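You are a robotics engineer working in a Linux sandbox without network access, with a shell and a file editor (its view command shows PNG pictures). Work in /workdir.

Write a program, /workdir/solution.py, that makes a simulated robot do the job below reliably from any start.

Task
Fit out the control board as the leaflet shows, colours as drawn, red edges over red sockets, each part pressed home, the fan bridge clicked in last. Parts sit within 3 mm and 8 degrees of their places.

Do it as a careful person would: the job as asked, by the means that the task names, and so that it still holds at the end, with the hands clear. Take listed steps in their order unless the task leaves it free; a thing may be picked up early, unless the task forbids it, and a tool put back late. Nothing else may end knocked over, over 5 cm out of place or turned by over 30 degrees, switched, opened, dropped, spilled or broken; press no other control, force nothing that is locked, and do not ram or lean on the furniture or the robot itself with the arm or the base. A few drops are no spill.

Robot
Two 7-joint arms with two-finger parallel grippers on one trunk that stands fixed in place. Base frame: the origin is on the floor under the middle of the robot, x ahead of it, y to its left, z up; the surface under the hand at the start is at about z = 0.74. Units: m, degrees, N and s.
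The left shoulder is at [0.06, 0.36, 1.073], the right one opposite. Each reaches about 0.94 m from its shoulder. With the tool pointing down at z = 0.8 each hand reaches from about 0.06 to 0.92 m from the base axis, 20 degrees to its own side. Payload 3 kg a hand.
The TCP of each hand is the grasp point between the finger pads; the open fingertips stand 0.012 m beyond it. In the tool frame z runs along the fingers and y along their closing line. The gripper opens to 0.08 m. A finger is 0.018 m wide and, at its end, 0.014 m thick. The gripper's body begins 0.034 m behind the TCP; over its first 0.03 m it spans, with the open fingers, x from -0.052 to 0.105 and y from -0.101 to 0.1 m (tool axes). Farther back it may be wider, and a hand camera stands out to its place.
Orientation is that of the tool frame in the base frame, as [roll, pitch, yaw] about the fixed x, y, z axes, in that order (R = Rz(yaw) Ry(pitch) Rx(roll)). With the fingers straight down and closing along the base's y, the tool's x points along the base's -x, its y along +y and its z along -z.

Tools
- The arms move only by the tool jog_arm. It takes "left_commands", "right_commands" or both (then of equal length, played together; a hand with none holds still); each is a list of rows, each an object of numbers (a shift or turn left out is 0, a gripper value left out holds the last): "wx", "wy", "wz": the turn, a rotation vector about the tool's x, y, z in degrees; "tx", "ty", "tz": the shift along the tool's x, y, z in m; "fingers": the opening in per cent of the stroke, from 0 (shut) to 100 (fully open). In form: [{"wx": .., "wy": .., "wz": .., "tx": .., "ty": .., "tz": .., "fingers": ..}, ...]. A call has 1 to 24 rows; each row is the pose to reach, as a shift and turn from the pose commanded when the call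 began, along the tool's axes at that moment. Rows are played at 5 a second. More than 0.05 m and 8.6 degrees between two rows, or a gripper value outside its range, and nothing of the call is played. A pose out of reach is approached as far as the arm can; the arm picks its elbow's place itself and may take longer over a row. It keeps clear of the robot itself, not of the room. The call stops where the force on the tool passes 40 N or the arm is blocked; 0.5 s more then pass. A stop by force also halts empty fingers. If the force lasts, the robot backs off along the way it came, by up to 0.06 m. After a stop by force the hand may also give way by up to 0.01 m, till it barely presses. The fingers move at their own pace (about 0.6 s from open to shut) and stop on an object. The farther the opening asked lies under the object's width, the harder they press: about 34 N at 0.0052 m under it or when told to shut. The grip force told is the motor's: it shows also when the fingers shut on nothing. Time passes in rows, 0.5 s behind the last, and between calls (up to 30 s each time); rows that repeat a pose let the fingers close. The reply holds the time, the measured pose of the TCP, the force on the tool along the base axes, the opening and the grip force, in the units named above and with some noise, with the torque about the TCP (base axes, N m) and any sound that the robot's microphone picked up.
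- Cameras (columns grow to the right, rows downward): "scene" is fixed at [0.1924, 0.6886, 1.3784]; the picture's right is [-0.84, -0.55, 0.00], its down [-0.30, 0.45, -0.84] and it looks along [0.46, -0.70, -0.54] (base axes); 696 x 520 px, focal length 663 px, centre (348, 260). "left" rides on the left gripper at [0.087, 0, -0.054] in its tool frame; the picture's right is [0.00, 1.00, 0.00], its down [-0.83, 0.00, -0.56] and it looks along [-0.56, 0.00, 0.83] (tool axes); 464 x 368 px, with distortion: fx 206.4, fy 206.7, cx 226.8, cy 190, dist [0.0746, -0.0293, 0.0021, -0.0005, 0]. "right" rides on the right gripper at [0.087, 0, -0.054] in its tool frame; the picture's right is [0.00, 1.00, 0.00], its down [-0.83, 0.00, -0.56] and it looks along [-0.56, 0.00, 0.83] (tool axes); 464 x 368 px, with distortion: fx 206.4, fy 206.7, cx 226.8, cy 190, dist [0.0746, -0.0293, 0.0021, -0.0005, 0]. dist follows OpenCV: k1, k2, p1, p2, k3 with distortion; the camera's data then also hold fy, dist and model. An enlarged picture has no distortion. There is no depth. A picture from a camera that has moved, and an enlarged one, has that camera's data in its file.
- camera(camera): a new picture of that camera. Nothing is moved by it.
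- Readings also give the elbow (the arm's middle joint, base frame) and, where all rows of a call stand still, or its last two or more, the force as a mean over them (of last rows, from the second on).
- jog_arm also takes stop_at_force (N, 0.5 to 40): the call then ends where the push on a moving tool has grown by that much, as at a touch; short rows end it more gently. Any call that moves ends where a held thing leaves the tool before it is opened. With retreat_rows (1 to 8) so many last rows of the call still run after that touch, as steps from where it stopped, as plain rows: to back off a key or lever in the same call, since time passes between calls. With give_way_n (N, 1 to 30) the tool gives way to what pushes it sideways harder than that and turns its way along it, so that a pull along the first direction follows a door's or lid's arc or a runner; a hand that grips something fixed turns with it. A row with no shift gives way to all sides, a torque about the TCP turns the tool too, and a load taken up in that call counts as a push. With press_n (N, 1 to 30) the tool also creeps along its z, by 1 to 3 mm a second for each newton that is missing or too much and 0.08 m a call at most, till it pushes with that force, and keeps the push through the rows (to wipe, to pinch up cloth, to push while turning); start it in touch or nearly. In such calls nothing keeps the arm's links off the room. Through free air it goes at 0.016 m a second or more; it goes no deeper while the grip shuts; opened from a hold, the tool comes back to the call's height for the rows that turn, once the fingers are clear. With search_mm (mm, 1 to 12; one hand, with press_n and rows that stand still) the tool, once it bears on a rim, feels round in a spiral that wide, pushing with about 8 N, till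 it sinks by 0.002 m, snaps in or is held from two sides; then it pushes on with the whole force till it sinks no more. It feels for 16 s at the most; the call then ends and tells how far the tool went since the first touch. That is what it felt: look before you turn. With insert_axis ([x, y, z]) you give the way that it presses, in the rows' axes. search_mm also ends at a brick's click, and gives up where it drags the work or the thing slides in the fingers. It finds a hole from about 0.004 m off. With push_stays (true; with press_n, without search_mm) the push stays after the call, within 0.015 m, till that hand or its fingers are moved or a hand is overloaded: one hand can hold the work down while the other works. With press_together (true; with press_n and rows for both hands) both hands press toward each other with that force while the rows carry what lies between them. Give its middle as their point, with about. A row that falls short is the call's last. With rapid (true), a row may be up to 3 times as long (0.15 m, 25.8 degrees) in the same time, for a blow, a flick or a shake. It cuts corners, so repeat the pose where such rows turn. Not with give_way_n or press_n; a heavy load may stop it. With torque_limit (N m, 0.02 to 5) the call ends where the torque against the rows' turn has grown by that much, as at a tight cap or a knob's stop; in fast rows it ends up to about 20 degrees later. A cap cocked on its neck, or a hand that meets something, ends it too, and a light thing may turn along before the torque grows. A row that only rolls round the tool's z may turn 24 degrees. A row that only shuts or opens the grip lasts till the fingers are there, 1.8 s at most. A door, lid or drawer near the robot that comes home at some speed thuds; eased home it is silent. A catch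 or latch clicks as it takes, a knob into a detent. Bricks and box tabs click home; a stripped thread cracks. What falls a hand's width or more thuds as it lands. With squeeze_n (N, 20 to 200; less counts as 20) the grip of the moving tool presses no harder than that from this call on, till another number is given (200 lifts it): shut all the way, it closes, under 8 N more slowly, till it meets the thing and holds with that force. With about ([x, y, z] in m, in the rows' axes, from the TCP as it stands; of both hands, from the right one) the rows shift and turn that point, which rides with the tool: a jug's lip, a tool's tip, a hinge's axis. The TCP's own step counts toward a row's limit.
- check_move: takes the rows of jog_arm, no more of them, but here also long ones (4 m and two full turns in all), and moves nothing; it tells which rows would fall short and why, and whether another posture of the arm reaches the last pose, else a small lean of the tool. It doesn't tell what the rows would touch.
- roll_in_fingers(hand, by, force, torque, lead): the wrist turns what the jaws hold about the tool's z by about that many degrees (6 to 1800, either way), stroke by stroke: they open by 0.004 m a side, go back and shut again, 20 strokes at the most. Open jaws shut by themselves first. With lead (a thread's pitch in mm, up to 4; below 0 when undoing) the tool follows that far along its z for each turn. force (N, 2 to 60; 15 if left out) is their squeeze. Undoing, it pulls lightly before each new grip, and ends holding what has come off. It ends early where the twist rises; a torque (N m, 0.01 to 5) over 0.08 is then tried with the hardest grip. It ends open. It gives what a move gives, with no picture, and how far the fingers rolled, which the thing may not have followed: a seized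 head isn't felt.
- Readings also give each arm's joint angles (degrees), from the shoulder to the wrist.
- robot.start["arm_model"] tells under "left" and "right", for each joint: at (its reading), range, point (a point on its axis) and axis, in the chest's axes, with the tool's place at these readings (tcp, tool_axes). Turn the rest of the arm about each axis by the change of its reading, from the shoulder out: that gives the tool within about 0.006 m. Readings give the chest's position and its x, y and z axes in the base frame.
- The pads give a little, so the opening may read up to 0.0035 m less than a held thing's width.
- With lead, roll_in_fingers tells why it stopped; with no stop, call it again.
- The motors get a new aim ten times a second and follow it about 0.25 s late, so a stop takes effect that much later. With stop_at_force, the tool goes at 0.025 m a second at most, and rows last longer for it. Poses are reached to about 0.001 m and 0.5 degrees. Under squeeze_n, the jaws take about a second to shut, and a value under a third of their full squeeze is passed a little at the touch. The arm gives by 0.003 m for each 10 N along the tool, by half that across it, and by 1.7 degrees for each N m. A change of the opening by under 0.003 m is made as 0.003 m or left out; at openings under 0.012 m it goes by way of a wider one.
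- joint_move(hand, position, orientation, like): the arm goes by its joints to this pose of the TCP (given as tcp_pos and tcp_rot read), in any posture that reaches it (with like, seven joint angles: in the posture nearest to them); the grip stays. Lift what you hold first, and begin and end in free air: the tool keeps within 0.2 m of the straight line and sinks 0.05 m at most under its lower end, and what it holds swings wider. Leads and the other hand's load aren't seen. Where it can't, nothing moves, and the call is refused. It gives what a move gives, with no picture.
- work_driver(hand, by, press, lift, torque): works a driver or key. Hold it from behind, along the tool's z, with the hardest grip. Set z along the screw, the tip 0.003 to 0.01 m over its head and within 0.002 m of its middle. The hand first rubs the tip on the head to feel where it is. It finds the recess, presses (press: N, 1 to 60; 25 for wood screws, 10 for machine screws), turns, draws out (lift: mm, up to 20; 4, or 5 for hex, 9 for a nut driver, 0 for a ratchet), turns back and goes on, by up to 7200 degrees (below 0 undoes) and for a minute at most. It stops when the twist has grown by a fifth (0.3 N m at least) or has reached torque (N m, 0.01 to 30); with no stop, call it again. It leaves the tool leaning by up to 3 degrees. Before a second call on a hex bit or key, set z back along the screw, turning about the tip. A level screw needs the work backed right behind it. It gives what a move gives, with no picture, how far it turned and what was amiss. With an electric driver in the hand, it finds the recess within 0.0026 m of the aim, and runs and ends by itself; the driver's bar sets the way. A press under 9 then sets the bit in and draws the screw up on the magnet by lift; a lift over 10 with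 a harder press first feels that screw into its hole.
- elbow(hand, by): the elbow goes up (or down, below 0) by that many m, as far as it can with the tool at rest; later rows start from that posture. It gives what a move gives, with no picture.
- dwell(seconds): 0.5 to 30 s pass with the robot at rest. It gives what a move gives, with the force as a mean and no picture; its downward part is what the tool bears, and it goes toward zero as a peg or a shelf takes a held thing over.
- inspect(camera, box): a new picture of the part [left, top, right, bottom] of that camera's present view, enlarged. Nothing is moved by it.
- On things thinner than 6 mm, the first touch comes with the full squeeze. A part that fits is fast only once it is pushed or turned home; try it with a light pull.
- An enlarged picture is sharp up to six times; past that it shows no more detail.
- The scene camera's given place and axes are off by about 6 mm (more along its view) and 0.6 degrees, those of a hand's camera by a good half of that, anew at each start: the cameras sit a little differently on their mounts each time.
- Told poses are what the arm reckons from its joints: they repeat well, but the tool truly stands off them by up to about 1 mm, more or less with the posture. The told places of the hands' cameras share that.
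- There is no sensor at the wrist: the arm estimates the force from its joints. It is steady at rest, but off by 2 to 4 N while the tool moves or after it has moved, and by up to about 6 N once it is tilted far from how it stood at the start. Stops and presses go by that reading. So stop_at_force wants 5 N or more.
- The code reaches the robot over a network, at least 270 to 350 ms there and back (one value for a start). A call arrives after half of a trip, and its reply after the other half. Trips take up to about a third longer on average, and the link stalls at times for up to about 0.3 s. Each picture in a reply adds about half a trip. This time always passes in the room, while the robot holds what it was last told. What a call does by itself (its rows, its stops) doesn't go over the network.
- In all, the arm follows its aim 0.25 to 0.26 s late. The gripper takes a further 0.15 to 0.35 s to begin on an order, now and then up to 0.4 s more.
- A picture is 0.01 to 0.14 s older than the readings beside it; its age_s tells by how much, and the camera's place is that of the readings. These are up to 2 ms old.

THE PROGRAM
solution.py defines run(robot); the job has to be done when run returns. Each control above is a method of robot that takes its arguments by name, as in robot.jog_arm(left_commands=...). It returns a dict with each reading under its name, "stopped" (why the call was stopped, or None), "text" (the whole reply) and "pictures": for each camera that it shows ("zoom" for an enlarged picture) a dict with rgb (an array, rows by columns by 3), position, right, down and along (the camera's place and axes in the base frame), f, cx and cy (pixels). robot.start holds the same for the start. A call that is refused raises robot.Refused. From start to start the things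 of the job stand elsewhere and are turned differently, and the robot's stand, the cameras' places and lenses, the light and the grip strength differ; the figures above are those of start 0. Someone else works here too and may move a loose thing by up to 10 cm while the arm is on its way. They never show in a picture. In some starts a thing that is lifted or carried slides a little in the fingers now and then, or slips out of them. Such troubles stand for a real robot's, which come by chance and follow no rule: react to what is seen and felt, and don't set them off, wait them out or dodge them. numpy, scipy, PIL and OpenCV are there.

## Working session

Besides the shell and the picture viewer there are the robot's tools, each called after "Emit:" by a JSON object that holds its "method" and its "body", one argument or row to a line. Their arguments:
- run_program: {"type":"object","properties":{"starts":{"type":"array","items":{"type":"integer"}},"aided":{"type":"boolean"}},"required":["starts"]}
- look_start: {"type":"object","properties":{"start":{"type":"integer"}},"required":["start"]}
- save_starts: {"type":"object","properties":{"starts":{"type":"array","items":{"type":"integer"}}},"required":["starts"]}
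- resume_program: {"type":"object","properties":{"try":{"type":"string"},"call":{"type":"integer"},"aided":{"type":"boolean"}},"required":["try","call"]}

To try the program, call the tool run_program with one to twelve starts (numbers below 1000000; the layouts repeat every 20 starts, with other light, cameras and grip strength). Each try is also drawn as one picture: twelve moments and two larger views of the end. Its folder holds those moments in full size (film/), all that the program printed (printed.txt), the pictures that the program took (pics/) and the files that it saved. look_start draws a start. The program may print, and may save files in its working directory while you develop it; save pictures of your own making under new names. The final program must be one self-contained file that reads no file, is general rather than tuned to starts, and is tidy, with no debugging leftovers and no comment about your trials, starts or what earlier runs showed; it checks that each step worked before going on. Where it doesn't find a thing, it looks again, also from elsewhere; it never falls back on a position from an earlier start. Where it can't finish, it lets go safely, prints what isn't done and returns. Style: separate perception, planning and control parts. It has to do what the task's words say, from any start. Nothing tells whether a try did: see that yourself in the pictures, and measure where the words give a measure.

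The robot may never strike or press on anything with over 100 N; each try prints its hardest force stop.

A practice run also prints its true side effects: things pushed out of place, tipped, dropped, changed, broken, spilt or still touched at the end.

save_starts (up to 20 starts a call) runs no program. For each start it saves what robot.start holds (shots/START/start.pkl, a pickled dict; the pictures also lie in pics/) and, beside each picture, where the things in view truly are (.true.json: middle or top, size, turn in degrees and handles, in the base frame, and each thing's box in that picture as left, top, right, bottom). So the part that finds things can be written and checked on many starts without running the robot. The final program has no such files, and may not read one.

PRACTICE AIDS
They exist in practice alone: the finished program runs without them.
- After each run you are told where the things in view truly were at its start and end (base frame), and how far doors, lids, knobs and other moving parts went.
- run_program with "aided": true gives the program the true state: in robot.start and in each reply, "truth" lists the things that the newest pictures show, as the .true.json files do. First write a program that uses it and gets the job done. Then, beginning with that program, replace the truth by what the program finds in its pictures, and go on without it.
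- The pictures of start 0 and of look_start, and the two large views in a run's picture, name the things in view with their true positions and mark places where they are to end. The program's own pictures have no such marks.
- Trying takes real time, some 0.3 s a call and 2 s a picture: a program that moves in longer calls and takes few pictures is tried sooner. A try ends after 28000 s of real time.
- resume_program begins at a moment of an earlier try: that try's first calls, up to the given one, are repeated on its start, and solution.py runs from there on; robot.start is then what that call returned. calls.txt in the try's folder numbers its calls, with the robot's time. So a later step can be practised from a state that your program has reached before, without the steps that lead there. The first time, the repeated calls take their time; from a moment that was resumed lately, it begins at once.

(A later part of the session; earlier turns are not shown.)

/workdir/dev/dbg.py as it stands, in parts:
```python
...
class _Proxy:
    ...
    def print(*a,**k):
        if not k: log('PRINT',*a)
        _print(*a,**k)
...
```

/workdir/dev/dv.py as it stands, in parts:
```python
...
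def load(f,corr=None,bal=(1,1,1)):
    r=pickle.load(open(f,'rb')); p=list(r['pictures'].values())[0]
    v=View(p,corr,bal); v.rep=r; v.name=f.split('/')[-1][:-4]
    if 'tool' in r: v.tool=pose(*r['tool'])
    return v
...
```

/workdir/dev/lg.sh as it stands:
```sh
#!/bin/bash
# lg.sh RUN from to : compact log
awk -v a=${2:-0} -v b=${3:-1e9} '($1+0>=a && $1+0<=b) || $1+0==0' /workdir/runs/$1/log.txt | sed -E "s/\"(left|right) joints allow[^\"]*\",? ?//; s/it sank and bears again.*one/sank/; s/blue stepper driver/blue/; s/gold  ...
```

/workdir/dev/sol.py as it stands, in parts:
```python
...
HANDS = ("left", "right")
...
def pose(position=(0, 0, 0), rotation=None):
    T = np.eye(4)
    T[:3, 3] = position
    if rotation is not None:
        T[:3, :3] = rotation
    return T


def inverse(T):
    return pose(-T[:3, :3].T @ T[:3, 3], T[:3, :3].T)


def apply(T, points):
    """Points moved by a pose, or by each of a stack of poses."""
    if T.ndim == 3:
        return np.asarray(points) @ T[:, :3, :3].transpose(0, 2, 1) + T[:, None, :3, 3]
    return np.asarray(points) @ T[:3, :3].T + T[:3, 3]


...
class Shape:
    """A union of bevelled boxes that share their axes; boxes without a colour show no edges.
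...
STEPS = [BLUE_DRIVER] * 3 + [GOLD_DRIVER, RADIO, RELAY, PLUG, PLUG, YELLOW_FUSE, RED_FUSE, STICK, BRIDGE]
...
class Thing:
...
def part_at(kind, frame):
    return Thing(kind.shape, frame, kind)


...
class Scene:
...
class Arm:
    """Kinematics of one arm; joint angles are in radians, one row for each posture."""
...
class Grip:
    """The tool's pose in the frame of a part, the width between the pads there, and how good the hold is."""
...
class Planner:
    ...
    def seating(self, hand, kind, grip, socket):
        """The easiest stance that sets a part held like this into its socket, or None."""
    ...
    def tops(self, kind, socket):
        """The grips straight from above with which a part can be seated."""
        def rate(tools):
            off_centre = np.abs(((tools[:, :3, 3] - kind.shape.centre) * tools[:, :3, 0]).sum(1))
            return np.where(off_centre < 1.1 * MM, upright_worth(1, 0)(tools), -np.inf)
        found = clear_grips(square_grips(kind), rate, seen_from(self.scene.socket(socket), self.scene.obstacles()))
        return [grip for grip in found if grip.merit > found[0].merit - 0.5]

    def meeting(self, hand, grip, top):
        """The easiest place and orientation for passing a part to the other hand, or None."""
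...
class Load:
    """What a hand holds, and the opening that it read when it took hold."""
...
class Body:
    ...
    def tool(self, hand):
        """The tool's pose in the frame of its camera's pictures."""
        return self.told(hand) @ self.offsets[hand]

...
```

Emit:
{"method": "run_program", "body": {
  "starts": [2,3,6,10,13,14,15,16,17,18,19],
  "aided": true
}}

```text
start 2: the program ran to its end; ended at 1402 s after 747 calls; force stops 0; side effects: none; picture: runs/017_start2/film.png
truly, at the start (base frame, m): stepper driver middle [0.474, 0.074, 0.749], turned -102.0 degrees; terminal plug middle [0.717, 0.179, 0.747], turned -19.0 degrees; relay middle [0.472, -0.133, 0.748], turned 44.0 degrees; stepper driver middle [0.738, 0.04, 0.749], turned -114.0 degrees; terminal plug middle [0.765, 0.158, 0.747], turned 42.0 degrees; stepper driver middle [0.762, -0.16, 0.749], turned -42.0 degrees; blade fuse middle [0.55, -0.359, 0.756], turned -118.0 degrees; stepper driver middle [0.565, -0.474, 0.753], turned 130.0 degrees; firmware stick middle [0.502, -0.45, 0.766], turned -118.0 degrees; radio module middle [0.604, -0.029, 0.753], turned -132.0 degrees; blade fuse middle [0.575, -0.431, 0.756], turned -118.0 degrees; fan bridge middle [0.762, -0.45, 0.763], turned 82.0 degrees; parts holder middle [0.615, 0.085, 0.746], turned -90.0 degrees; parts holder middle [0.551, -0.418, 0.748], turned -118.0 degrees; leaflet middle [0.903, -0.117, 0.873], turned -87.0 degrees
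truly, at the end (base frame, m): stepper driver middle [0.474, 0.074, 0.749], turned -102.0 degrees; terminal plug middle [0.717, 0.179, 0.747], turned -19.0 degrees; relay middle [0.472, -0.133, 0.748], turned 44.0 degrees; stepper driver middle [0.675, -0.134, 0.772], turned -90.0 degrees; terminal plug middle [0.765, 0.158, 0.747], turned 42.0 degrees; stepper driver middle [0.651, -0.511, 0.749], turned -1.0 degrees; blade fuse middle [0.55, -0.359, 0.756], turned -118.0 degrees; stepper driver middle [0.675, -0.102, 0.771], turned -90.0 degrees; firmware stick middle [0.501, -0.45, 0.766], turned -118.0 degrees; radio module middle [0.604, -0.029, 0.753], turned -132.0 degrees; blade fuse middle [0.575, -0.431, 0.756], turned -118.0 degrees; fan bridge middle [0.762, -0.45, 0.763], turned 82.0 degrees; parts holder middle [0.551, -0.418, 0.748], turned -118.0 degrees; folded teal t-shirt middle [0.643, 0.538, 0.769], turned -89.0 degrees; folded teal t-shirt middle [0.65, 0.541, 0.749], turned -91.0 degrees
the blue stepper driver is no longer where it was; trying again
Stopped: the blue stepper driver could not be fitted
Not fitted: blue stepper driver, gold stepper driver, radio module, relay, terminal plug, terminal plug, yellow fuse, red fuse, firmware stick, fan bridge

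start 3: the program ran to its end; ended at 1180 s after 601 calls; force stops 0; side effects: cb fuse0 is still touched; picture: runs/017_start3/film.png
truly, at the start (base frame, m): stepper driver middle [0.72, -0.076, 0.752], turned 0.0 degrees; terminal plug middle [0.482, -0.118, 0.747], turned 91.0 degrees; relay middle [0.468, -0.074, 0.748], turned 85.0 degrees; stepper driver middle [0.745, 0.242, 0.749], turned -51.0 degrees; terminal plug middle [0.746, 0.06, 0.747], turned 68.0 degrees; stepper driver middle [0.468, -0.025, 0.749], turned 62.0 degrees; blade fuse middle [0.583, -0.283, 0.756], turned -96.0 degrees; stepper driver middle [0.49, -0.377, 0.749], turned -49.0 degrees; firmware stick middle [0.573, -0.386, 0.766], turned -96.0 degrees; radio module middle [0.583, -0.46, 0.75], turned 64.0 degrees; blade fuse middle [0.634, -0.34, 0.756], turned -96.0 degrees; fan bridge middle [0.727, -0.413, 0.763], turned 82.0 degrees; parts holder middle [0.615, 0.185, 0.746], turned -90.0 degrees; parts holder middle [0.606, -0.337, 0.748], turned -96.0 degrees; leaflet middle [0.886, 0.039, 0.873], turned -89.0 degrees
truly, at the end (base frame, m): stepper driver middle [0.675, -0.066, 0.771], turned -90.0 degrees; terminal plug middle [0.582, 0.026, 0.771], turned -90.0 degrees; relay middle [0.633, 0.013, 0.776], turned 90.0 degrees; stepper driver middle [0.675, -0.098, 0.771], turned -90.0 degrees; terminal plug middle [0.583, -0.012, 0.77], turned -90.0 degrees; stepper driver middle [0.675, -0.034, 0.771], turned -90.0 degrees; blade fuse middle [0.586, -0.092, 0.77], turned -90.0 degrees; stepper driver middle [0.675, -0.002, 0.771], turned -90.0 degrees; firmware stick middle [0.573, -0.386, 0.766], turned -96.0 degrees; radio module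 middle [0.631, -0.09, 0.769], turned -90.0 degrees; blade fuse middle [0.362, -0.4, 1.015], turned 180.0 degrees; fan bridge middle [0.727, -0.413, 0.763], turned 82.0 degrees; parts holder middle [0.606, -0.337, 0.748], turned -96.0 degrees; parts holder middle [0.615, 0.185, 0.746], turned -90.0 degrees; folded teal t-shirt middle [0.643, 0.638, 0.769], turned -89.0 degrees
the blue stepper driver slipped out of the fingers; trying again
the radio module does not show between the fingers; trying again
the radio module slipped out of the fingers; trying again
the terminal plug slipped out of the fingers; trying again
the red fuse does not show between the fingers; trying again
the red fuse does not show between the fingers; trying again
the red fuse does not show between the fingers; trying again
no place to put the red fuse down; trying again
no place to put the red fuse down; trying again
no place to put the red fuse down; trying again
no place to put the red fuse down; trying again
no place to put the red fuse down; trying again
no place to put the red fuse down; trying again
no place to put the red fuse down; trying again
no place to put the red fuse down; trying again
no place to put the red fuse down; trying again
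Stopped: the red fuse could not be fitted
no place to put the red fuse down
Not fitted: red fuse, firmware stick, fan bridge

start 6: the program ran to its end; ended at 952 s after 503 calls; force stops 0; side effects: none; picture: runs/017_start6/film.png
truly, at the start (base frame, m): stepper driver middle [0.588, 0.158, 0.751], turned 91.0 degrees; terminal plug middle [0.653, 0.048, 0.747], turned -28.0 degrees; relay middle [0.436, -0.15, 0.748], turned 91.0 degrees; stepper driver middle [0.655, 0.163, 0.749], turned 24.0 degrees; terminal plug middle [0.467, -0.103, 0.747], turned -126.0 degrees; stepper driver middle [0.681, -0.125, 0.749], turned -120.0 degrees; blade fuse middle [0.492, -0.354, 0.756], turned -94.0 degrees; stepper driver middle [0.417, -0.242, 0.749], turned -38.0 degrees; firmware stick middle [0.485, -0.458, 0.766], turned -94.0 degrees; radio module middle [0.399, -0.403, 0.75], turned -128.0 degrees; blade fuse middle [0.545, -0.41, 0.756], turned -94.0 degrees; fan bridge middle [0.645, -0.435, 0.763], turned -100.0 degrees; parts holder middle [0.517, -0.408, 0.748], turned -94.0 degrees; parts holder middle [0.533, 0.069, 0.746], turned -89.0 degrees; leaflet middle [0.859, -0.097, 0.873], turned -105.0 degrees
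truly, at the end (base frame, m): stepper driver middle [0.625, -0.166, 0.771], turned -90.0 degrees; terminal plug middle [0.533, -0.074, 0.77], turned -90.0 degrees; relay middle [0.583, -0.088, 0.775], turned -90.0 degrees; stepper driver middle [0.625, -0.102, 0.771], turned -90.0 degrees; terminal plug middle [0.533, -0.112, 0.77], turned -89.0 degrees; stepper driver middle [0.625, -0.198, 0.771], turned -90.0 degrees; blade fuse middle [0.536, -0.192, 0.77], turned -90.0 degrees; stepper driver middle [0.625, -0.134, 0.771], turned -90.0 degrees; firmware stick middle [0.555, -0.231, 0.781], turned -90.0 degrees; radio module middle [0.581, -0.19, 0.769], turned -90.0 degrees; blade fuse middle [0.536, -0.154, 0.77], turned -90.0 degrees; fan bridge middle [0.625, -0.15, 0.781], turned -90.0 degrees; parts holder middle [0.517, -0.408, 0.748], turned -94.0 degrees
the blue stepper driver did not click home; trying again
the blue stepper driver did not click home; trying again
All parts are fitted.

start 10: the program ran to its end; ended at 2064 s after 1051 calls; force stops 0; side effects: none; picture: runs/017_start10/film.png
truly, at the start (base frame, m): stepper driver middle [0.705, 0.16, 0.749], turned 5.0 degrees; terminal plug middle [0.548, 0.234, 0.747], turned -22.0 degrees; relay middle [0.551, 0.174, 0.752], turned 148.0 degrees; stepper driver middle [0.401, 0.014, 0.749], turned -106.0 degrees; terminal plug middle [0.454, 0.006, 0.747], turned 105.0 degrees; stepper driver middle [0.458, 0.198, 0.749], turned -144.0 degrees; blade fuse middle [0.42, -0.289, 0.756], turned -73.0 degrees; stepper driver middle [0.451, -0.196, 0.749], turned -148.0 degrees; firmware stick middle [0.45, -0.389, 0.766], turned -73.0 degrees; radio module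 middle [0.436, -0.138, 0.75], turned 13.0 degrees; blade fuse middle [0.489, -0.323, 0.756], turned -73.0 degrees; fan bridge middle [0.675, -0.465, 0.763], turned 123.0 degrees; parts holder middle [0.552, 0.115, 0.746], turned -90.0 degrees; parts holder middle [0.462, -0.331, 0.748], turned -73.0 degrees; leaflet middle [0.823, -0.1, 0.873], turned -90.0 degrees
truly, at the end (base frame, m): stepper driver middle [0.625, -0.116, 0.772], turned -91.0 degrees; terminal plug middle [0.533, -0.024, 0.77], turned -90.0 degrees; relay middle [0.583, -0.037, 0.775], turned 90.0 degrees; stepper driver middle [0.625, -0.052, 0.771], turned -90.0 degrees; terminal plug middle [0.532, -0.062, 0.77], turned -90.0 degrees; stepper driver middle [0.625, -0.148, 0.771], turned -90.0 degrees; blade fuse middle [0.536, -0.142, 0.77], turned -90.0 degrees; stepper driver middle [0.625, -0.084, 0.771], turned -90.0 degrees; firmware stick middle [0.555, -0.181, 0.78], turned -90.0 degrees; radio module middle [0.581, -0.14, 0.769], turned -90.0 degrees; blade fuse middle [0.536, -0.104, 0.77], turned -91.0 degrees; fan bridge middle [0.625, -0.1, 0.781], turned -90.0 degrees; parts holder middle [0.462, -0.331, 0.748], turned -73.0 degrees; parts holder middle [0.552, 0.115, 0.746], turned -90.0 degrees
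the blue stepper driver clicked, but does not show in its place; trying again
the relay slipped out of the fingers; trying again
no relay is within reach; trying again
no relay is within reach; trying again
no relay is within reach; trying again
no relay is within reach; trying again
no relay is within reach; trying again
the fan bridge slipped out of the fingers; trying again
All parts are fitted.

start 13: the program ran to its end; ended at 961 s after 531 calls; force stops 0; side effects: none; picture: runs/017_start13/film.png
truly, at the start (base frame, m): stepper driver middle [0.702, 0.071, 0.749], turned -157.0 degrees; terminal plug middle [0.489, 0.085, 0.747], turned -108.0 degrees; relay middle [0.471, -0.093, 0.748], turned 56.0 degrees; stepper driver middle [0.516, -0.04, 0.749], turned 32.0 degrees; terminal plug middle [0.779, 0.141, 0.747], turned -133.0 degrees; stepper driver middle [0.735, 0.148, 0.749], turned 0.0 degrees; blade fuse middle [0.472, -0.3, 0.756], turned -80.0 degrees; stepper driver middle [0.434, -0.035, 0.749], turned 30.0 degrees; firmware stick middle [0.491, -0.403, 0.766], turned -80.0 degrees; radio module middle [0.584, -0.49, 0.75], turned 45.0 degrees; blade fuse middle [0.537, -0.341, 0.756], turned -80.0 degrees; fan bridge middle [0.778, -0.446, 0.763], turned 169.0 degrees; parts holder middle [0.615, 0.135, 0.746], turned -90.0 degrees; parts holder middle [0.509, -0.346, 0.748], turned -80.0 degrees
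truly, at the end (base frame, m): stepper driver middle [0.675, -0.116, 0.771], turned -90.0 degrees; terminal plug middle [0.582, -0.024, 0.77], turned -90.0 degrees; relay middle [0.633, -0.039, 0.775], turned 90.0 degrees; stepper driver middle [0.675, -0.084, 0.771], turned -89.0 degrees; terminal plug middle [0.583, -0.062, 0.77], turned -90.0 degrees; stepper driver middle [0.675, -0.052, 0.771], turned -89.0 degrees; blade fuse middle [0.586, -0.142, 0.77], turned -89.0 degrees; stepper driver middle [0.675, -0.148, 0.771], turned -90.0 degrees; firmware stick middle [0.605, -0.181, 0.781], turned -90.0 degrees; radio module middle [0.631, -0.14, 0.769], turned -90.0 degrees; blade fuse middle [0.586, -0.104, 0.77], turned -91.0 degrees; fan bridge middle [0.675, -0.1, 0.781], turned -90.0 degrees; parts holder middle [0.509, -0.346, 0.748], turned -80.0 degrees; folded teal t-shirt middle [0.644, 0.588, 0.769], turned -89.0 degrees; folded teal t-shirt middle [0.651, 0.591, 0.749], turned -91.0 degrees
the relay slipped out of the fingers; trying again
the relay is no longer where it was; trying again
the yellow fuse does not show between the fingers; trying again
All parts are fitted.

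start 14: the program ran to its end; ended at 1040 s after 549 calls; force stops 0; side effects: none; picture: runs/017_start14/film.png
truly, at the start (base frame, m): stepper driver middle [0.497, 0.118, 0.749], turned -17.0 degrees; terminal plug middle [0.79, 0.194, 0.747], turned 81.0 degrees; relay middle [0.734, 0.277, 0.76], turned -93.0 degrees; stepper driver middle [0.742, 0.105, 0.749], turned 30.0 degrees; terminal plug middle [0.638, 0.176, 0.751], turned 166.0 degrees; stepper driver middle [0.511, 0.194, 0.749], turned -61.0 degrees; blade fuse middle [0.55, -0.25, 0.756], turned -81.0 degrees; stepper driver middle [0.538, -0.103, 0.749], turned -53.0 degrees; firmware stick middle [0.566, -0.352, 0.766], turned -81.0 degrees; radio module middle [0.543, -0.173, 0.75], turned 37.0 degrees; blade fuse middle [0.613, -0.292, 0.756], turned -81.0 degrees; fan bridge middle [0.772, -0.327, 0.763], turned -95.0 degrees; parts holder middle [0.585, -0.297, 0.748], turned -81.0 degrees; parts holder middle [0.691, 0.223, 0.746], turned -97.0 degrees
truly, at the end (base frame, m): stepper driver middle [0.725, -0.066, 0.771], turned -89.0 degrees; terminal plug middle [0.633, 0.026, 0.77], turned -90.0 degrees; relay middle [0.683, 0.012, 0.775], turned -90.0 degrees; stepper driver middle [0.725, -0.098, 0.771], turned -90.0 degrees; terminal plug middle [0.633, -0.012, 0.77], turned -90.0 degrees; stepper driver middle [0.725, -0.002, 0.771], turned -90.0 degrees; blade fuse middle [0.636, -0.092, 0.77], turned -91.0 degrees; stepper driver middle [0.725, -0.034, 0.771], turned -90.0 degrees; firmware stick middle [0.655, -0.131, 0.781], turned -90.0 degrees; radio module middle [0.681, -0.09, 0.769], turned -90.0 degrees; blade fuse middle [0.636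, -0.054, 0.77], turned -91.0 degrees; fan bridge middle [0.725, -0.05, 0.781], turned -90.0 degrees; parts holder middle [0.585, -0.297, 0.748], turned -81.0 degrees
the blue stepper driver did not sit in the left hand as expected; trying again
the yellow fuse does not show between the fingers; trying again
no firmware stick is within reach; trying again
All parts are fitted.

start 15: the program ran to its end; ended at 1285 s after 689 calls; force stops 0; side effects: none; picture: runs/017_start15/film.png
truly, at the start (base frame, m): stepper driver middle [0.522, -0.014, 0.749], turned 119.0 degrees; terminal plug middle [0.466, -0.087, 0.747], turned -89.0 degrees; relay middle [0.765, 0.049, 0.748], turned -124.0 degrees; stepper driver middle [0.497, 0.037, 0.749], turned 125.0 degrees; terminal plug middle [0.766, -0.025, 0.747], turned -158.0 degrees; stepper driver middle [0.507, 0.159, 0.749], turned -157.0 degrees; blade fuse middle [0.509, -0.27, 0.756], turned -95.0 degrees; stepper driver middle [0.706, -0.271, 0.749], turned 30.0 degrees; firmware stick middle [0.499, -0.374, 0.766], turned -95.0 degrees; radio module middle [0.686, -0.329, 0.75], turned 90.0 degrees; blade fuse middle [0.559, -0.327, 0.756], turned -95.0 degrees; fan bridge middle [0.886, -0.339, 0.763], turned -14.0 degrees; parts holder middle [0.531, -0.325, 0.748], turned -95.0 degrees; parts holder middle [0.615, 0.185, 0.746], turned -90.0 degrees; leaflet middle [0.904, -0.021, 0.873], turned -89.0 degrees
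truly, at the end (base frame, m): stepper driver middle [0.675, -0.066, 0.771], turned -89.0 degrees; terminal plug middle [0.582, 0.026, 0.77], turned -90.0 degrees; relay middle [0.633, 0.013, 0.775], turned 90.0 degrees; stepper driver middle [0.675, -0.034, 0.771], turned -90.0 degrees; terminal plug middle [0.583, -0.012, 0.77], turned -90.0 degrees; stepper driver middle [0.675, -0.098, 0.771], turned -90.0 degrees; blade fuse middle [0.586, -0.092, 0.77], turned -89.0 degrees; stepper driver middle [0.675, -0.002, 0.771], turned -90.0 degrees; firmware stick middle [0.605, -0.131, 0.781], turned -91.0 degrees; radio module middle [0.631, -0.09, 0.769], turned -90.0 degrees; blade fuse middle [0.586, -0.054, 0.77], turned -90.0 degrees; fan bridge middle [0.675, -0.05, 0.781], turned 90.0 degrees; parts holder middle [0.531, -0.325, 0.748], turned -95.0 degrees; parts holder middle [0.615, 0.185, 0.746], turned -90.0 degrees
the radio module slipped out of the fingers; trying again
the terminal plug is no longer where it was; trying again
the terminal plug does not show between the fingers; trying again
the fan bridge did not click home; trying again
the fan bridge did not click home; trying again
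the fan bridge did not click home; trying again
All parts are fitted.

start 16: the program ran to its end; ended at 1292 s after 673 calls; force stops 0; side effects: none; picture: runs/017_start16/film.png
truly, at the start (base frame, m): stepper driver middle [0.539, 0.186, 0.749], turned -160.0 degrees; terminal plug middle [0.541, -0.169, 0.747], turned -83.0 degrees; relay middle [0.58, 0.101, 0.748], turned -160.0 degrees; stepper driver middle [0.51, -0.102, 0.749], turned 12.0 degrees; terminal plug middle [0.794, 0.237, 0.747], turned -82.0 degrees; stepper driver middle [0.531, 0.121, 0.749], turned 106.0 degrees; blade fuse middle [0.567, -0.276, 0.756], turned -86.0 degrees; stepper driver middle [0.532, 0.013, 0.749], turned 84.0 degrees; firmware stick middle [0.573, -0.38, 0.766], turned -86.0 degrees; radio module middle [0.479, -0.225, 0.75], turned 44.0 degrees; blade fuse middle [0.626, -0.325, 0.756], turned -86.0 degrees; fan bridge middle [0.881, -0.382, 0.763], turned 163.0 degrees; parts holder middle [0.665, 0.185, 0.746], turned -90.0 degrees; parts holder middle [0.598, -0.327, 0.748], turned -86.0 degrees; leaflet middle [0.892, -0.04, 0.873], turned -95.0 degrees
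truly, at the end (base frame, m): stepper driver middle [0.725, -0.066, 0.772], turned -90.0 degrees; terminal plug middle [0.633, 0.026, 0.77], turned -90.0 degrees; relay middle [0.683, 0.012, 0.775], turned -90.0 degrees; stepper driver middle [0.725, -0.002, 0.771], turned -89.0 degrees; terminal plug middle [0.633, -0.012, 0.77], turned -90.0 degrees; stepper driver middle [0.725, -0.098, 0.771], turned -90.0 degrees; blade fuse middle [0.636, -0.092, 0.77], turned -90.0 degrees; stepper driver middle [0.725, -0.034, 0.771], turned -90.0 degrees; firmware stick middle [0.655, -0.131, 0.781], turned 91.0 degrees; radio module middle [0.681, -0.09, 0.769], turned -91.0 degrees; blade fuse middle [0.636, -0.054, 0.77], turned -89.0 degrees; fan bridge middle [0.725, -0.05, 0.781], turned -90.0 degrees; parts holder middle [0.598, -0.327, 0.748], turned -86.0 degrees
the blue stepper driver is no longer where it was; trying again
the terminal plug does not show between the fingers; trying again
the terminal plug did not click home; trying again
the terminal plug did not click home; trying again
the firmware stick did not click home; trying again
the firmware stick did not click home; trying again
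the firmware stick did not click home; trying again
All parts are fitted.

start 17: the program ran to its end; ended at 945 s after 521 calls; force stops 0; side effects: none; picture: runs/017_start17/film.png
truly, at the start (base frame, m): stepper driver middle [0.705, 0.117, 0.749], turned -112.0 degrees; terminal plug middle [0.744, -0.136, 0.747], turned 9.0 degrees; relay middle [0.573, 0.215, 0.752], turned 73.0 degrees; stepper driver middle [0.506, 0.255, 0.749], turned 170.0 degrees; terminal plug middle [0.806, 0.241, 0.747], turned -17.0 degrees; stepper driver middle [0.536, 0.038, 0.749], turned -105.0 degrees; blade fuse middle [0.544, -0.244, 0.756], turned -92.0 degrees; stepper driver middle [0.432, -0.072, 0.749], turned -146.0 degrees; firmware stick middle [0.54, -0.348, 0.766], turned -92.0 degrees; radio module middle [0.439, -0.233, 0.75], turned 123.0 degrees; blade fuse middle [0.598, -0.299, 0.756], turned -92.0 degrees; fan bridge middle [0.714, -0.276, 0.763], turned 102.0 degrees; parts holder middle [0.615, 0.185, 0.746], turned -90.0 degrees; parts holder middle [0.57, -0.297, 0.748], turned -92.0 degrees; leaflet middle [0.895, -0.059, 0.873], turned -86.0 degrees
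truly, at the end (base frame, m): stepper driver middle [0.675, -0.066, 0.771], turned -90.0 degrees; terminal plug middle [0.583, -0.012, 0.77], turned -90.0 degrees; relay middle [0.633, 0.012, 0.775], turned 90.0 degrees; stepper driver middle [0.675, -0.002, 0.771], turned -90.0 degrees; terminal plug middle [0.583, 0.026, 0.77], turned -89.0 degrees; stepper driver middle [0.675, -0.098, 0.771], turned -90.0 degrees; blade fuse middle [0.586, -0.092, 0.77], turned -90.0 degrees; stepper driver middle [0.675, -0.034, 0.771], turned -91.0 degrees; firmware stick middle [0.605, -0.131, 0.78], turned -90.0 degrees; radio module middle [0.631, -0.09, 0.769], turned -91.0 degrees; blade fuse middle [0.586, -0.054, 0.77], turned -89.0 degrees; fan bridge middle [0.675, -0.05, 0.781], turned 90.0 degrees; parts holder middle [0.57, -0.297, 0.748], turned -92.0 degrees; parts holder middle [0.615, 0.185, 0.746], turned -90.0 degrees; folded teal t-shirt middle [0.644, 0.638, 0.769], turned -89.0 degrees
All parts are fitted.

start 18: the program ran to its end; ended at 1567 s after 804 calls; force stops 0; side effects: none; picture: runs/017_start18/film.png
truly, at the start (base frame, m): stepper driver middle [0.634, 0.076, 0.751], turned 40.0 degrees; terminal plug middle [0.539, -0.084, 0.747], turned -18.0 degrees; relay middle [0.714, 0.173, 0.76], turned -85.0 degrees; stepper driver middle [0.518, 0.064, 0.749], turned 41.0 degrees; terminal plug middle [0.485, 0.149, 0.747], turned 44.0 degrees; stepper driver middle [0.499, -0.008, 0.749], turned 125.0 degrees; blade fuse middle [0.548, -0.23, 0.756], turned -90.0 degrees; stepper driver middle [0.699, -0.248, 0.749], turned 112.0 degrees; firmware stick middle [0.549, -0.334, 0.766], turned -90.0 degrees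; radio module middle [0.745, 0.098, 0.75], turned 93.0 degrees; blade fuse middle [0.604, -0.282, 0.756], turned -90.0 degrees; fan bridge middle [0.841, -0.299, 0.763], turned 178.0 degrees; parts holder middle [0.576, -0.282, 0.748], turned -90.0 degrees; parts holder middle [0.689, 0.212, 0.746], turned -88.0 degrees
truly, at the end (base frame, m): stepper driver middle [0.725, -0.066, 0.772], turned -91.0 degrees; terminal plug middle [0.633, -0.012, 0.77], turned -89.0 degrees; relay middle [0.683, 0.012, 0.775], turned -90.0 degrees; stepper driver middle [0.725, -0.034, 0.771], turned -90.0 degrees; terminal plug middle [0.633, 0.026, 0.77], turned -90.0 degrees; stepper driver middle [0.725, -0.098, 0.771], turned -90.0 degrees; blade fuse middle [0.636, -0.092, 0.77], turned -90.0 degrees; stepper driver middle [0.725, -0.002, 0.771], turned -90.0 degrees; firmware stick middle [0.655, -0.131, 0.781], turned -91.0 degrees; radio module middle [0.681, -0.09, 0.769], turned -90.0 degrees; blade fuse middle [0.636, -0.054, 0.77], turned -90.0 degrees; fan bridge middle [0.725, -0.05, 0.781], turned 90.0 degrees; parts holder middle [0.576, -0.282, 0.748], turned -90.0 degrees
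the left hand got no hold of the blue stepper driver; trying again
the gold stepper driver slipped out of the fingers; trying again
the terminal plug did not click home; trying again
the yellow fuse does not show between the fingers; trying again
the firmware stick has turned in the fingers; trying again
the firmware stick did not sit in the right hand as expected; trying again
the firmware stick did not sit in the right hand as expected; trying again
the fan bridge slipped out of the fingers; trying again
no fan bridge is within reach; trying again
the fan bridge did not sit in the right hand as expected; trying again
All parts are fitted.

start 19: the program ran to its end; ended at 939 s after 484 calls; force stops 0; side effects: none; picture: runs/017_start19/film.png
truly, at the start (base frame, m): stepper driver middle [0.785, 0.121, 0.749], turned 19.0 degrees; terminal plug middle [0.53, -0.024, 0.747], turned -145.0 degrees; relay middle [0.719, 0.155, 0.75], turned -139.0 degrees; stepper driver middle [0.551, 0.104, 0.749], turned 160.0 degrees; terminal plug middle [0.743, 0.068, 0.747], turned 48.0 degrees; stepper driver middle [0.479, -0.103, 0.749], turned 166.0 degrees; blade fuse middle [0.587, -0.283, 0.756], turned -90.0 degrees; stepper driver middle [0.532, -0.164, 0.749], turned -78.0 degrees; firmware stick middle [0.587, -0.387, 0.766], turned -90.0 degrees; radio module middle [0.538, -0.453, 0.75], turned -2.0 degrees; blade fuse middle [0.643, -0.335, 0.756], turned -90.0 degrees; fan bridge middle [0.831, -0.422, 0.763], turned -165.0 degrees; parts holder middle [0.649, 0.136, 0.746], turned -86.0 degrees; parts holder middle [0.615, -0.335, 0.748], turned -90.0 degrees
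truly, at the end (base frame, m): stepper driver middle [0.725, -0.116, 0.771], turned -90.0 degrees; terminal plug middle [0.632, -0.024, 0.77], turned -90.0 degrees; relay middle [0.683, -0.038, 0.775], turned -90.0 degrees; stepper driver middle [0.725, -0.148, 0.771], turned -90.0 degrees; terminal plug middle [0.632, -0.062, 0.77], turned -89.0 degrees; stepper driver middle [0.725, -0.052, 0.771], turned -90.0 degrees; blade fuse middle [0.636, -0.142, 0.77], turned -90.0 degrees; stepper driver middle [0.725, -0.084, 0.771], turned -90.0 degrees; firmware stick middle [0.655, -0.181, 0.781], turned -90.0 degrees; radio module middle [0.681, -0.14, 0.769], turned -90.0 degrees; blade fuse middle [0.636, -0.104, 0.77], turned -90.0 degrees; fan bridge middle [0.725, -0.1, 0.781], turned -90.0 degrees; parts holder middle [0.615, -0.335, 0.748], turned -90.0 degrees
the blue stepper driver did not click home; trying again
the blue stepper driver did not click home; trying again
All parts are fitted.
```

```bash
cd /workdir; dev/lg.sh 017_start2 380 760 150 | grep -v "board o\|closed" | cut -c1-140 | head -60
```

```text
 386.6   hand OK o027 s0.69 c0.78 [-0.3 -0.6 -1. ] [ 0.6  0.4 -0.5] T err [-1.7 -2.2  0.4] tilt 58/57
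 386.6 SEAT left 0
 393.1   hand OK o028 s0.66 c0.83 [-0.  -0.1 -0. ] [-0.2  0.4  0.1] T err [-1.  -1.9 -0.3] tilt 1/1
 403.8   press CLICK 25 ['search_mm'] [ 1.1  0.5 -0.2] [-0.   0.  -0.1] 0.0109
 407.3   conf OK o030 s0.62 c0.84 [-0.   0.6  0.7] [-0.3  0.1 -0. ] T err [-0.1 -1.6  0.9] tilt 0/0
 407.3 PICK blue right w23.0 lean28 own135 m-0.28 at [ 7.4  0.  -7.1] close [0. 1. 0.]
 420.6   conf FAIL o031 s0.00 c0.02 [0. 0. 0.] [-0. -0. -0.] T err [-21.6  96.    0.5] tilt 106/107
 422.9 PRINT the blue is no longer where it was; trying again
 422.9 SURVEY 1
 460.1   identify o032_id firmware stick [ 301. -133.   27.] T err [-0.8 -1.2  0.7] tilt 0/0
 469.1   identify o033_id blue [107. 147.   9.] T err [-1.3 -0.1  0.5] tilt 106/107
 469.1 surveyed; missing [] holders 2 leaflet [-30. 173.   0.]
 469.1 PICK blue left w12.8 lean31 own75 m-0.88 at [13.9  0.  18.5] close [ 0. -1.  0.]
 484.1   conf OK o034 s0.97 c0.89 [-0.6  0.2 -0.4] [-0.2 -0.5  0.4] T err [-0.5 -1.4 -0.1] tilt 106/106
 492.1   hand OK o035 s0.96 c0.88 [ 0.   0.9 -0. ] [ 0.1 -0.2 -0.6] T err [-1.3 -1.   0.3] tilt 106/107
 492.1 PUT left
 501.1    play left {'stop_at_force': 6} ["stopped in row 7 (left hand): the force on the tool changed by as much as was asked; the commande
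 501.1    jog short left [-0.1 -0.  -2. ] [-0.1 -0.1 -0.1]
 517.5   identify o036_id blue [-379. -114.    9.] T err [-1.3 -1.5  0.4] tilt 106/106
 517.5 PICK blue left w23.0 lean16 own90 m0.08 at [ 6.5  0.  -2.8] close [ 0. -1.  0.]
 526.7   conf OK o037 s0.96 c0.89 [-0.8  0.1 -0.7] [ 0.3 -0.8  0.3] T err [-2.2 -1.6 -0.3] tilt 106/107
 534.6   hand OK o038 s0.96 c0.88 [0.6 0.5 0.1] [-0.3  0.2 -0. ] T err [-1.9 -1.6 -0.3] tilt 106/107
 534.6 PASS left top w12.8 tip7.9 close[0. 1. 0.] m0.92 z0.85
 551.1   conf OK o039 s0.91 c0.95 [ 0.3 -0.8 -0.1] [-0.1  1.2 -0.1] T err [-2.1 -0.2 -0.6] tilt 52/51
 562.9   hand OK o040 s0.76 c0.86 [-0.7  0.2 -0. ] [-0.2  2.5 -0.5] T err [-1.6 -0.1 -0.4] tilt 52/49
 562.9 SEAT right 1
 573.3   hand OK o041 s0.86 c0.95 [-0.2 -0.   0.3] [ 0.3 -1.6  0.4] T err [-2.2  0.5  0.2] tilt 3/2
 584.6   press CLICK 25 ['search_mm'] [0.1 0.2 0.3] [0.3 1.4 0. ] 0.012
 588.2   conf OK o043 s0.80 c0.93 [-0.6  0.1  2.2] [-0.1  2.8 -0.1] T err [-1.2  0.3  1.4] tilt 2/3
 588.2 PICK blue right w23.5 lean30 own135 m-1.32 at [ 7.5  1.  -2.3] close [0.07 0.97 0.24]
 600.5   conf OK o044 s0.90 c0.90 [-1.  -0.1 -0.1] [ 0.2  1.2 -0.1] T err [-1.4  0.3 -0.4] tilt 106/105
 608.4   hand OK o045 s0.95 c0.88 [0.  0.9 0.2] [ 0.2  1.  -2.3] T err [-1.6 -0.8 -0.2] tilt 105/104
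 608.4 PUT right
 640.8   identify o046_id blue [360.  13.  10.] T err [-1.5 -0.7  0.5] tilt 106/107
 640.8 PICK blue right w23.0 lean2 own105 m-0.61 at [6.8 0.  3.4] close [ 0. -1.  0.]
 653.3   conf OK o047 s0.95 c0.87 [-0.8 -0.   0.7] [-0.2  0.2 -0.1] T err [-1.4 -0.3 -0.4] tilt 106/107
 661.3   hand OK o048 s0.74 c0.71 [ 0.3 -0.3 -0. ] [0.4 0.8 0. ] T err [-1.7 -0.1  0.4] tilt 106/106
 661.3 PUT right
 686.0   identify o049_id blue [364.  15.   9.] T err [-1.7 -1.1  0.4] tilt 106/106
 686.0 PICK blue right w12.8 lean1 own105 m-0.52 at [11.2  0.  15.9] close [ 0. -1.  0.]
 695.6   conf OK o050 s0.94 c0.87 [-0.9  0.1  0.4] [ 0.1 -0.5  0.1] T err [-1.6 -1.1 -0.6] tilt 106/107
 703.3   hand OK o051 s0.92 c0.87 [ 0.4 -0.6 -0.6] [-1.1  0.3  0.3] T err [-2.  -1.1  0.2] tilt 106/106
 703.3 PUT right
 709.3    play right {'stop_at_force': 6} ["stopped in row 7 (right hand): the force on the tool changed by as much as was asked; the comman
 709.3    jog short right [ 0.7  0.5 -0.6] [-0.2  0.1 -0. ]
 725.9   identify o052_id blue [360.  15.   9.] T err [-1.4 -1.   0.4] tilt 106/106
 725.9 PICK blue right w12.8 lean1 own105 m-0.52 at [11.2  0.  15.9] close [ 0. -1.  0.]
 735.8   conf OK o053 s0.93 c0.88 [-0.9 -0.1  0.4] [ 0.1 -0.6  0.1] T err [-1.3 -0.9 -0.6] tilt 106/107
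 743.9   hand OK o054 s0.91 c0.85 [ 0.1  0.2 -0.1] [ 0.2  0.3 -0. ] T err [-1.2 -0.8  0.3] tilt 106/106
 743.9 PUT right
```

```bash
cd /workdir/dev; cat > ck.py <<'E'
from dv import *
KN={k.name:k for k in STEPS}
def _ut(d): return None if d is None else (Thing(Shape(d[0]),d[1]) if d[2] is None else part_at(KN[d[2]],d[1]))
def ck(run,t):
    f=min(glob.glob(f'../runs/{run}/st_*.pkl'),key=lambda f:abs(float(f.split('st_')[-1][:-4])-t)); d=pickle.load(open(f,'rb')); st=d['start']
    chest=pose(st['chest position'],np.transpose(st['chest axes'])); arms={h:Arm(st['arm_model'][h],chest) for h in HANDS}
    sc=Scene(_ut(d['board']),_ut(d['leaflet']),*([_ut(t) for t in d[k]] for k in ('holders','loose','seated')))
    loads={h:l and Load(KN[l[0]],Grip(l[1],l[2]),l[3]) for h,l in d['loads'].items()}
    return Planner(arms,sc),sc,loads,d
def where(sc,p): return (apply(inverse(sc.board.frame),p)*1000).round()
E
cat > t18.py <<'E'
from ck import *
pl,sc,loads,d=ck('017_start2',661.3); n=d['sockets'][len(sc.seated)]; print(d['sockets'],n)
for t in sc.loose+sc.seated: print(t.kind.name,where(sc,t.middle))
l=loads['right']; tops=pl.tops(l.kind,n); print(len(tops))
for t in tops: print(t.tool[:3,1],t.tool[:3,3]*1000,t.merit,[pl.seating(h,l.kind,t,n) is not None for h in HANDS],pl.meeting('right',l.grip,t) is not None)
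E
python3 t18.py
```

```text
[0, 1, 3, 2, 4, 5, 6, 7, 9, 8, 10, 11] 3
fan bridge [301. 127.  23.]
red fuse [281. -59.  16.]
yellow fuse [209. -84.  16.]
relay [ -15. -162.    8.]
terminal plug [-307.  130.    7.]
gold stepper driver [-223. -160.    9.]
terminal plug [-328.   83.    7.]
radio module [-120.  -31.   13.]
firmware stick [ 301. -133.   27.]
blue stepper driver [-48.  40.  31.]
blue stepper driver [-16.  40.  31.]
20
[1. 0. 0.] [ 0.    0.   18.65] 1.0 [False, True] True
[-1.  0.  0.] [ 0.    0.   18.65] 1.0 [False, True] True
[ 0. -1.  0.] [-0.    0.   18.65] 0.9994000000000006 [False, True] True
[0. 1. 0.] [-0.    0.   18.65] 0.9994000000000006 [False, True] True
[1. 0. 0.] [ 0.    0.   20.15] 0.9237604307034013 [False, True] True
[-1.  0.  0.] [ 0.    0.   20.15] 0.9237604307034013 [False, True] True
[ 0. -1.  0.] [-0.    0.   20.15] 0.9231604307034019 [False, True] True
[0. 1. 0.] [-0.    0.   20.15] 0.9231604307034019 [False, True] True
[1. 0. 0.] [ 0.    0.   21.65] 0.8763560920082658 [False, True] True
[-1.  0.  0.] [ 0.    0.   21.65] 0.8763560920082658 [False, True] True
[ 0. -1.  0.] [-0.    0.   21.65] 0.8757560920082664 [False, True] True
[0. 1. 0.] [-0.    0.   21.65] 0.8757560920082664 [False, True] True
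[1. 0. 0.] [ 0.    0.   23.15] 0.7728734264634367 [False, True] True
[-1.  0.  0.] [ 0.    0.   23.15] 0.7728734264634367 [False, True] True
[ 0. -1.  0.] [-0.    0.   23.15] 0.7722734264634373 [False, True] True
[0. 1. 0.] [-0.    0.   23.15] 0.7722734264634373 [False, True] True
[-1.  0.  0.] [ 0.    0.   26.15] 0.5059644256269407 [False, True] True
[1. 0. 0.] [ 0.    0.   26.15] 0.5059644256269407 [False, True] True
[0. 1. 0.] [-0.    0.   26.15] 0.5053644256269413 [False, True] True
[ 0. -1.  0.] [-0.    0.   26.15] 0.5053644256269413 [False, True] True
```

```bash
cd /workdir; grep -H "FAIL" runs/017_*/log.txt runs/016_*/log.txt | sed 's/runs\/\(01.\)_start/\1 /; s/\/log.txt://' | awk '{print $1,$2,$3,$4,$6,$7,$8,$(NF-1),$NF}' | head -50
```

```text
017 10 382.8 conf o030 s0.17 c0.15 tilt 106/0
017 10 392.4 conf o031 s0.10 c0.13 tilt 106/0
017 10 395.9 conf o032 s0.07 c0.03 tilt 106/0
017 10 401.7 conf o033 s0.20 c0.20 tilt 106/0
017 13 562.1 conf o051 s0.04 c0.00 tilt 90/90
017 13 832.1 hand o075 s0.12 c0.45 tilt 0/0
017 14 511.6 conf o043 s0.25 c0.60 tilt 58/58
017 14 872.7 hand o082 s0.16 c0.40 tilt 0/0
017 15 772.6 conf o068 s0.00 c0.00 tilt 90/90
017 15 958.3 hand o081 s0.14 c0.37 tilt 90/90
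017 16 328.7 conf o025 s0.00 c0.14 tilt 106/107
017 16 803.5 conf o070 s0.03 c0.59 tilt 52/52
017 16 810.2 hand o071 s0.47 c0.37 tilt 52/52
017 181077.3 hand FAIL s0.57 c0.50 [0. tilt 0/0
017 181170.7 conf FAIL s0.19 c0.06 [0. tilt 87/87
017 181190.2 conf FAIL s0.08 c0.09 [0. tilt 67/107
017 181497.3 conf FAIL s0.12 c0.75 [0. tilt 52/53
017 2 420.6 conf o031 s0.00 c0.02 tilt 106/107
017 3 702.8 hand o052 s0.04 c0.09 tilt 0/1
017 31158.2 hand FAIL s0.52 c0.51 [0. tilt 1/0
017 31163.2 hand FAIL s0.50 c0.50 [0. tilt 1/0
017 31168.1 hand FAIL s0.48 c0.50 [0. tilt 1/0
016 7 230.6 conf o015 s0.00 c0.13 tilt 106/106
016 7 440.9 conf o033 s0.26 c0.41 tilt 90/89
016 7 879.6 hand o077 s0.39 c0.52 tilt 0/0
016 7 884.6 hand o078 s0.41 c0.52 tilt 0/0
016 7 889.4 hand o079 s0.36 c0.52 tilt 0/0
016 8 298.5 conf o022 s0.00 c0.10 tilt 106/107
016 8 939.9 conf o089 s0.09 c0.12 tilt 87/88
016 8 956.0 conf o091 s0.17 c0.07 tilt 68/108
016 8 970.0 conf o093 s0.22 c0.08 tilt 107/68
```

```bash
cd /workdir; cat dev/tile.py; f() { grep "hand FAIL" runs/$1/log.txt | grep -o "o[0-9][0-9][0-9]" | sed -n ${2}p | sed "s#^#runs/$1/#; s#\$#_hand.jpg#"; }; python3 dev/tile.py v/a.png 3 0.6 $(f 017_start3 2) $(f 017_start13 1) $(f 017_start14 1) $(f 017_start18 1) $(f 016_start7 1) $(f 017_start15 1); for r in 017_start3 017_start13 017_start14 017_start18 017_start15; do grep -B3 -A3 "hand FAIL" runs/$r/log.txt | grep -v "board\|closed\|shut" | cut -c1-130 | tail -6; echo; done
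```

```text
import sys,cv2,numpy as np
# tile.py out cols scale [rot] files...
out,cols,sc=sys.argv[1],int(sys.argv[2]),float(sys.argv[3]); fs=sys.argv[4:]
rot=False
if fs[0]=='rot': rot=True; fs=fs[1:]
ims=[cv2.imread(f) for f in fs]
if rot: ims=[i[::-1,::-1] for i in ims]
ims=[cv2.resize(i,None,fx=sc,fy=sc,interpolation=cv2.INTER_CUBIC if sc>=1 else cv2.INTER_AREA) for i in ims]
h=max(i.shape[0] for i in ims); w=max(i.shape[1] for i in ims)
W=np.zeros((h*((len(ims)+cols-1)//cols),w*cols,3),np.uint8)
for k,i in enumerate(ims):
    i=i.copy(); cv2.putText(i,fs[k].split('/')[-1][:-4],(3,12),0,0.4,(255,255,0),1)
    W[k//cols*h:k//cols*h+i.shape[0],k%cols*w:k%cols*w+i.shape[1]]=i
cv2.imwrite(out,W)
1163.2 PRINT the red fuse does not show between the fingers; trying again
1163.2 SEAT right 8
1168.1   hand FAIL o094 s0.48 c0.50 [0. 0. 0.] [ 0. -0.  0.] T err [-0.4  1.4  0.1] tilt 1/0
1168.1 PRINT the red fuse does not show between the fingers; trying again
1168.1 PUT right
1168.1 PRINT no place to put the red fuse down; trying again

 824.4   conf OK o074 s0.87 c0.42 [ 0.1  0.1 -0.1] [ 0.2 -0.5  0.2] T err [ 1.9 -1.4 -0.2] tilt 0/0
 832.1   hand FAIL o075 s0.12 c0.45 [0. 0. 0.] [ 0. -0. -0.] T err [ 2.7 -1.7 -0.4] tilt 0/0
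 832.1 PRINT the yellow fuse does not show between the fingers; trying again
 832.1 SEAT right 9
 839.5   hand OK o076 s0.65 c0.53 [0.5 0.5 0.2] [ 0.1 -0.  -0.6] T err [ 2.1 -0.5 -0.2] tilt 0/0

 864.3   conf OK o081 s0.87 c0.56 [ 0.3  0.3 -0.1] [ 0.1 -0.5  0.1] T err [-0.4 -0.5 -0.9] tilt 0/0
 872.7   hand FAIL o082 s0.16 c0.40 [0. 0. 0.] [-0. -0.  0.] T err [-1.  -1.2 -0.3] tilt 0/0
 872.7 PRINT the yellow fuse does not show between the fingers; trying again
 872.7 SEAT right 9
 880.1   hand OK o083 s0.68 c0.50 [ 0.1 -0.4  0.2] [-0.  -0.1  0.7] T err [-0.  -1.  -0.6] tilt 1/0

1071.0   hand OK o094 s0.67 c0.49 [-0.7 -0.2 -0.2] [-0.  -0.3 -0.1] T err [ 0.2 -1.5 -1.1] tilt 0/0
1071.0 SEAT right 9
1077.3   hand FAIL o095 s0.57 c0.50 [0. 0. 0.] [ 0.  0. -0.] T err [-0.1 -1.  -0.5] tilt 0/0
1077.3 PRINT the yellow fuse does not show between the fingers; trying again
1077.3 SEAT right 9
1082.0   hand OK o096 s0.63 c0.50 [0.3 0.1 0.3] [0.3 0.4 0.1] T err [ 0.  -1.8 -0.5] tilt 0/1

 950.7   conf OK o080 s0.93 c0.76 [-0.  -0.2  0.2] [0.3 0.  0.1] T err [ 0.5  1.4 -0.1] tilt 90/90
 958.3   hand FAIL o081 s0.14 c0.37 [0. 0. 0.] [ 0. -0. -0.] T err [ 0.7  1.2 -1. ] tilt 90/90
 958.3 PRINT the terminal plug does not show between the fingers; trying again
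 958.3 PASS right top w15.6 tip8.8 close[1. 0. 0.] m0.58 z0.85
 975.8   conf OK o082 s0.89 c0.90 [ 1.5  0.6 -1.1] [-0.2 -0.1 -0.5] T err [-1.3  0.1  0.5] tilt 70/70
```

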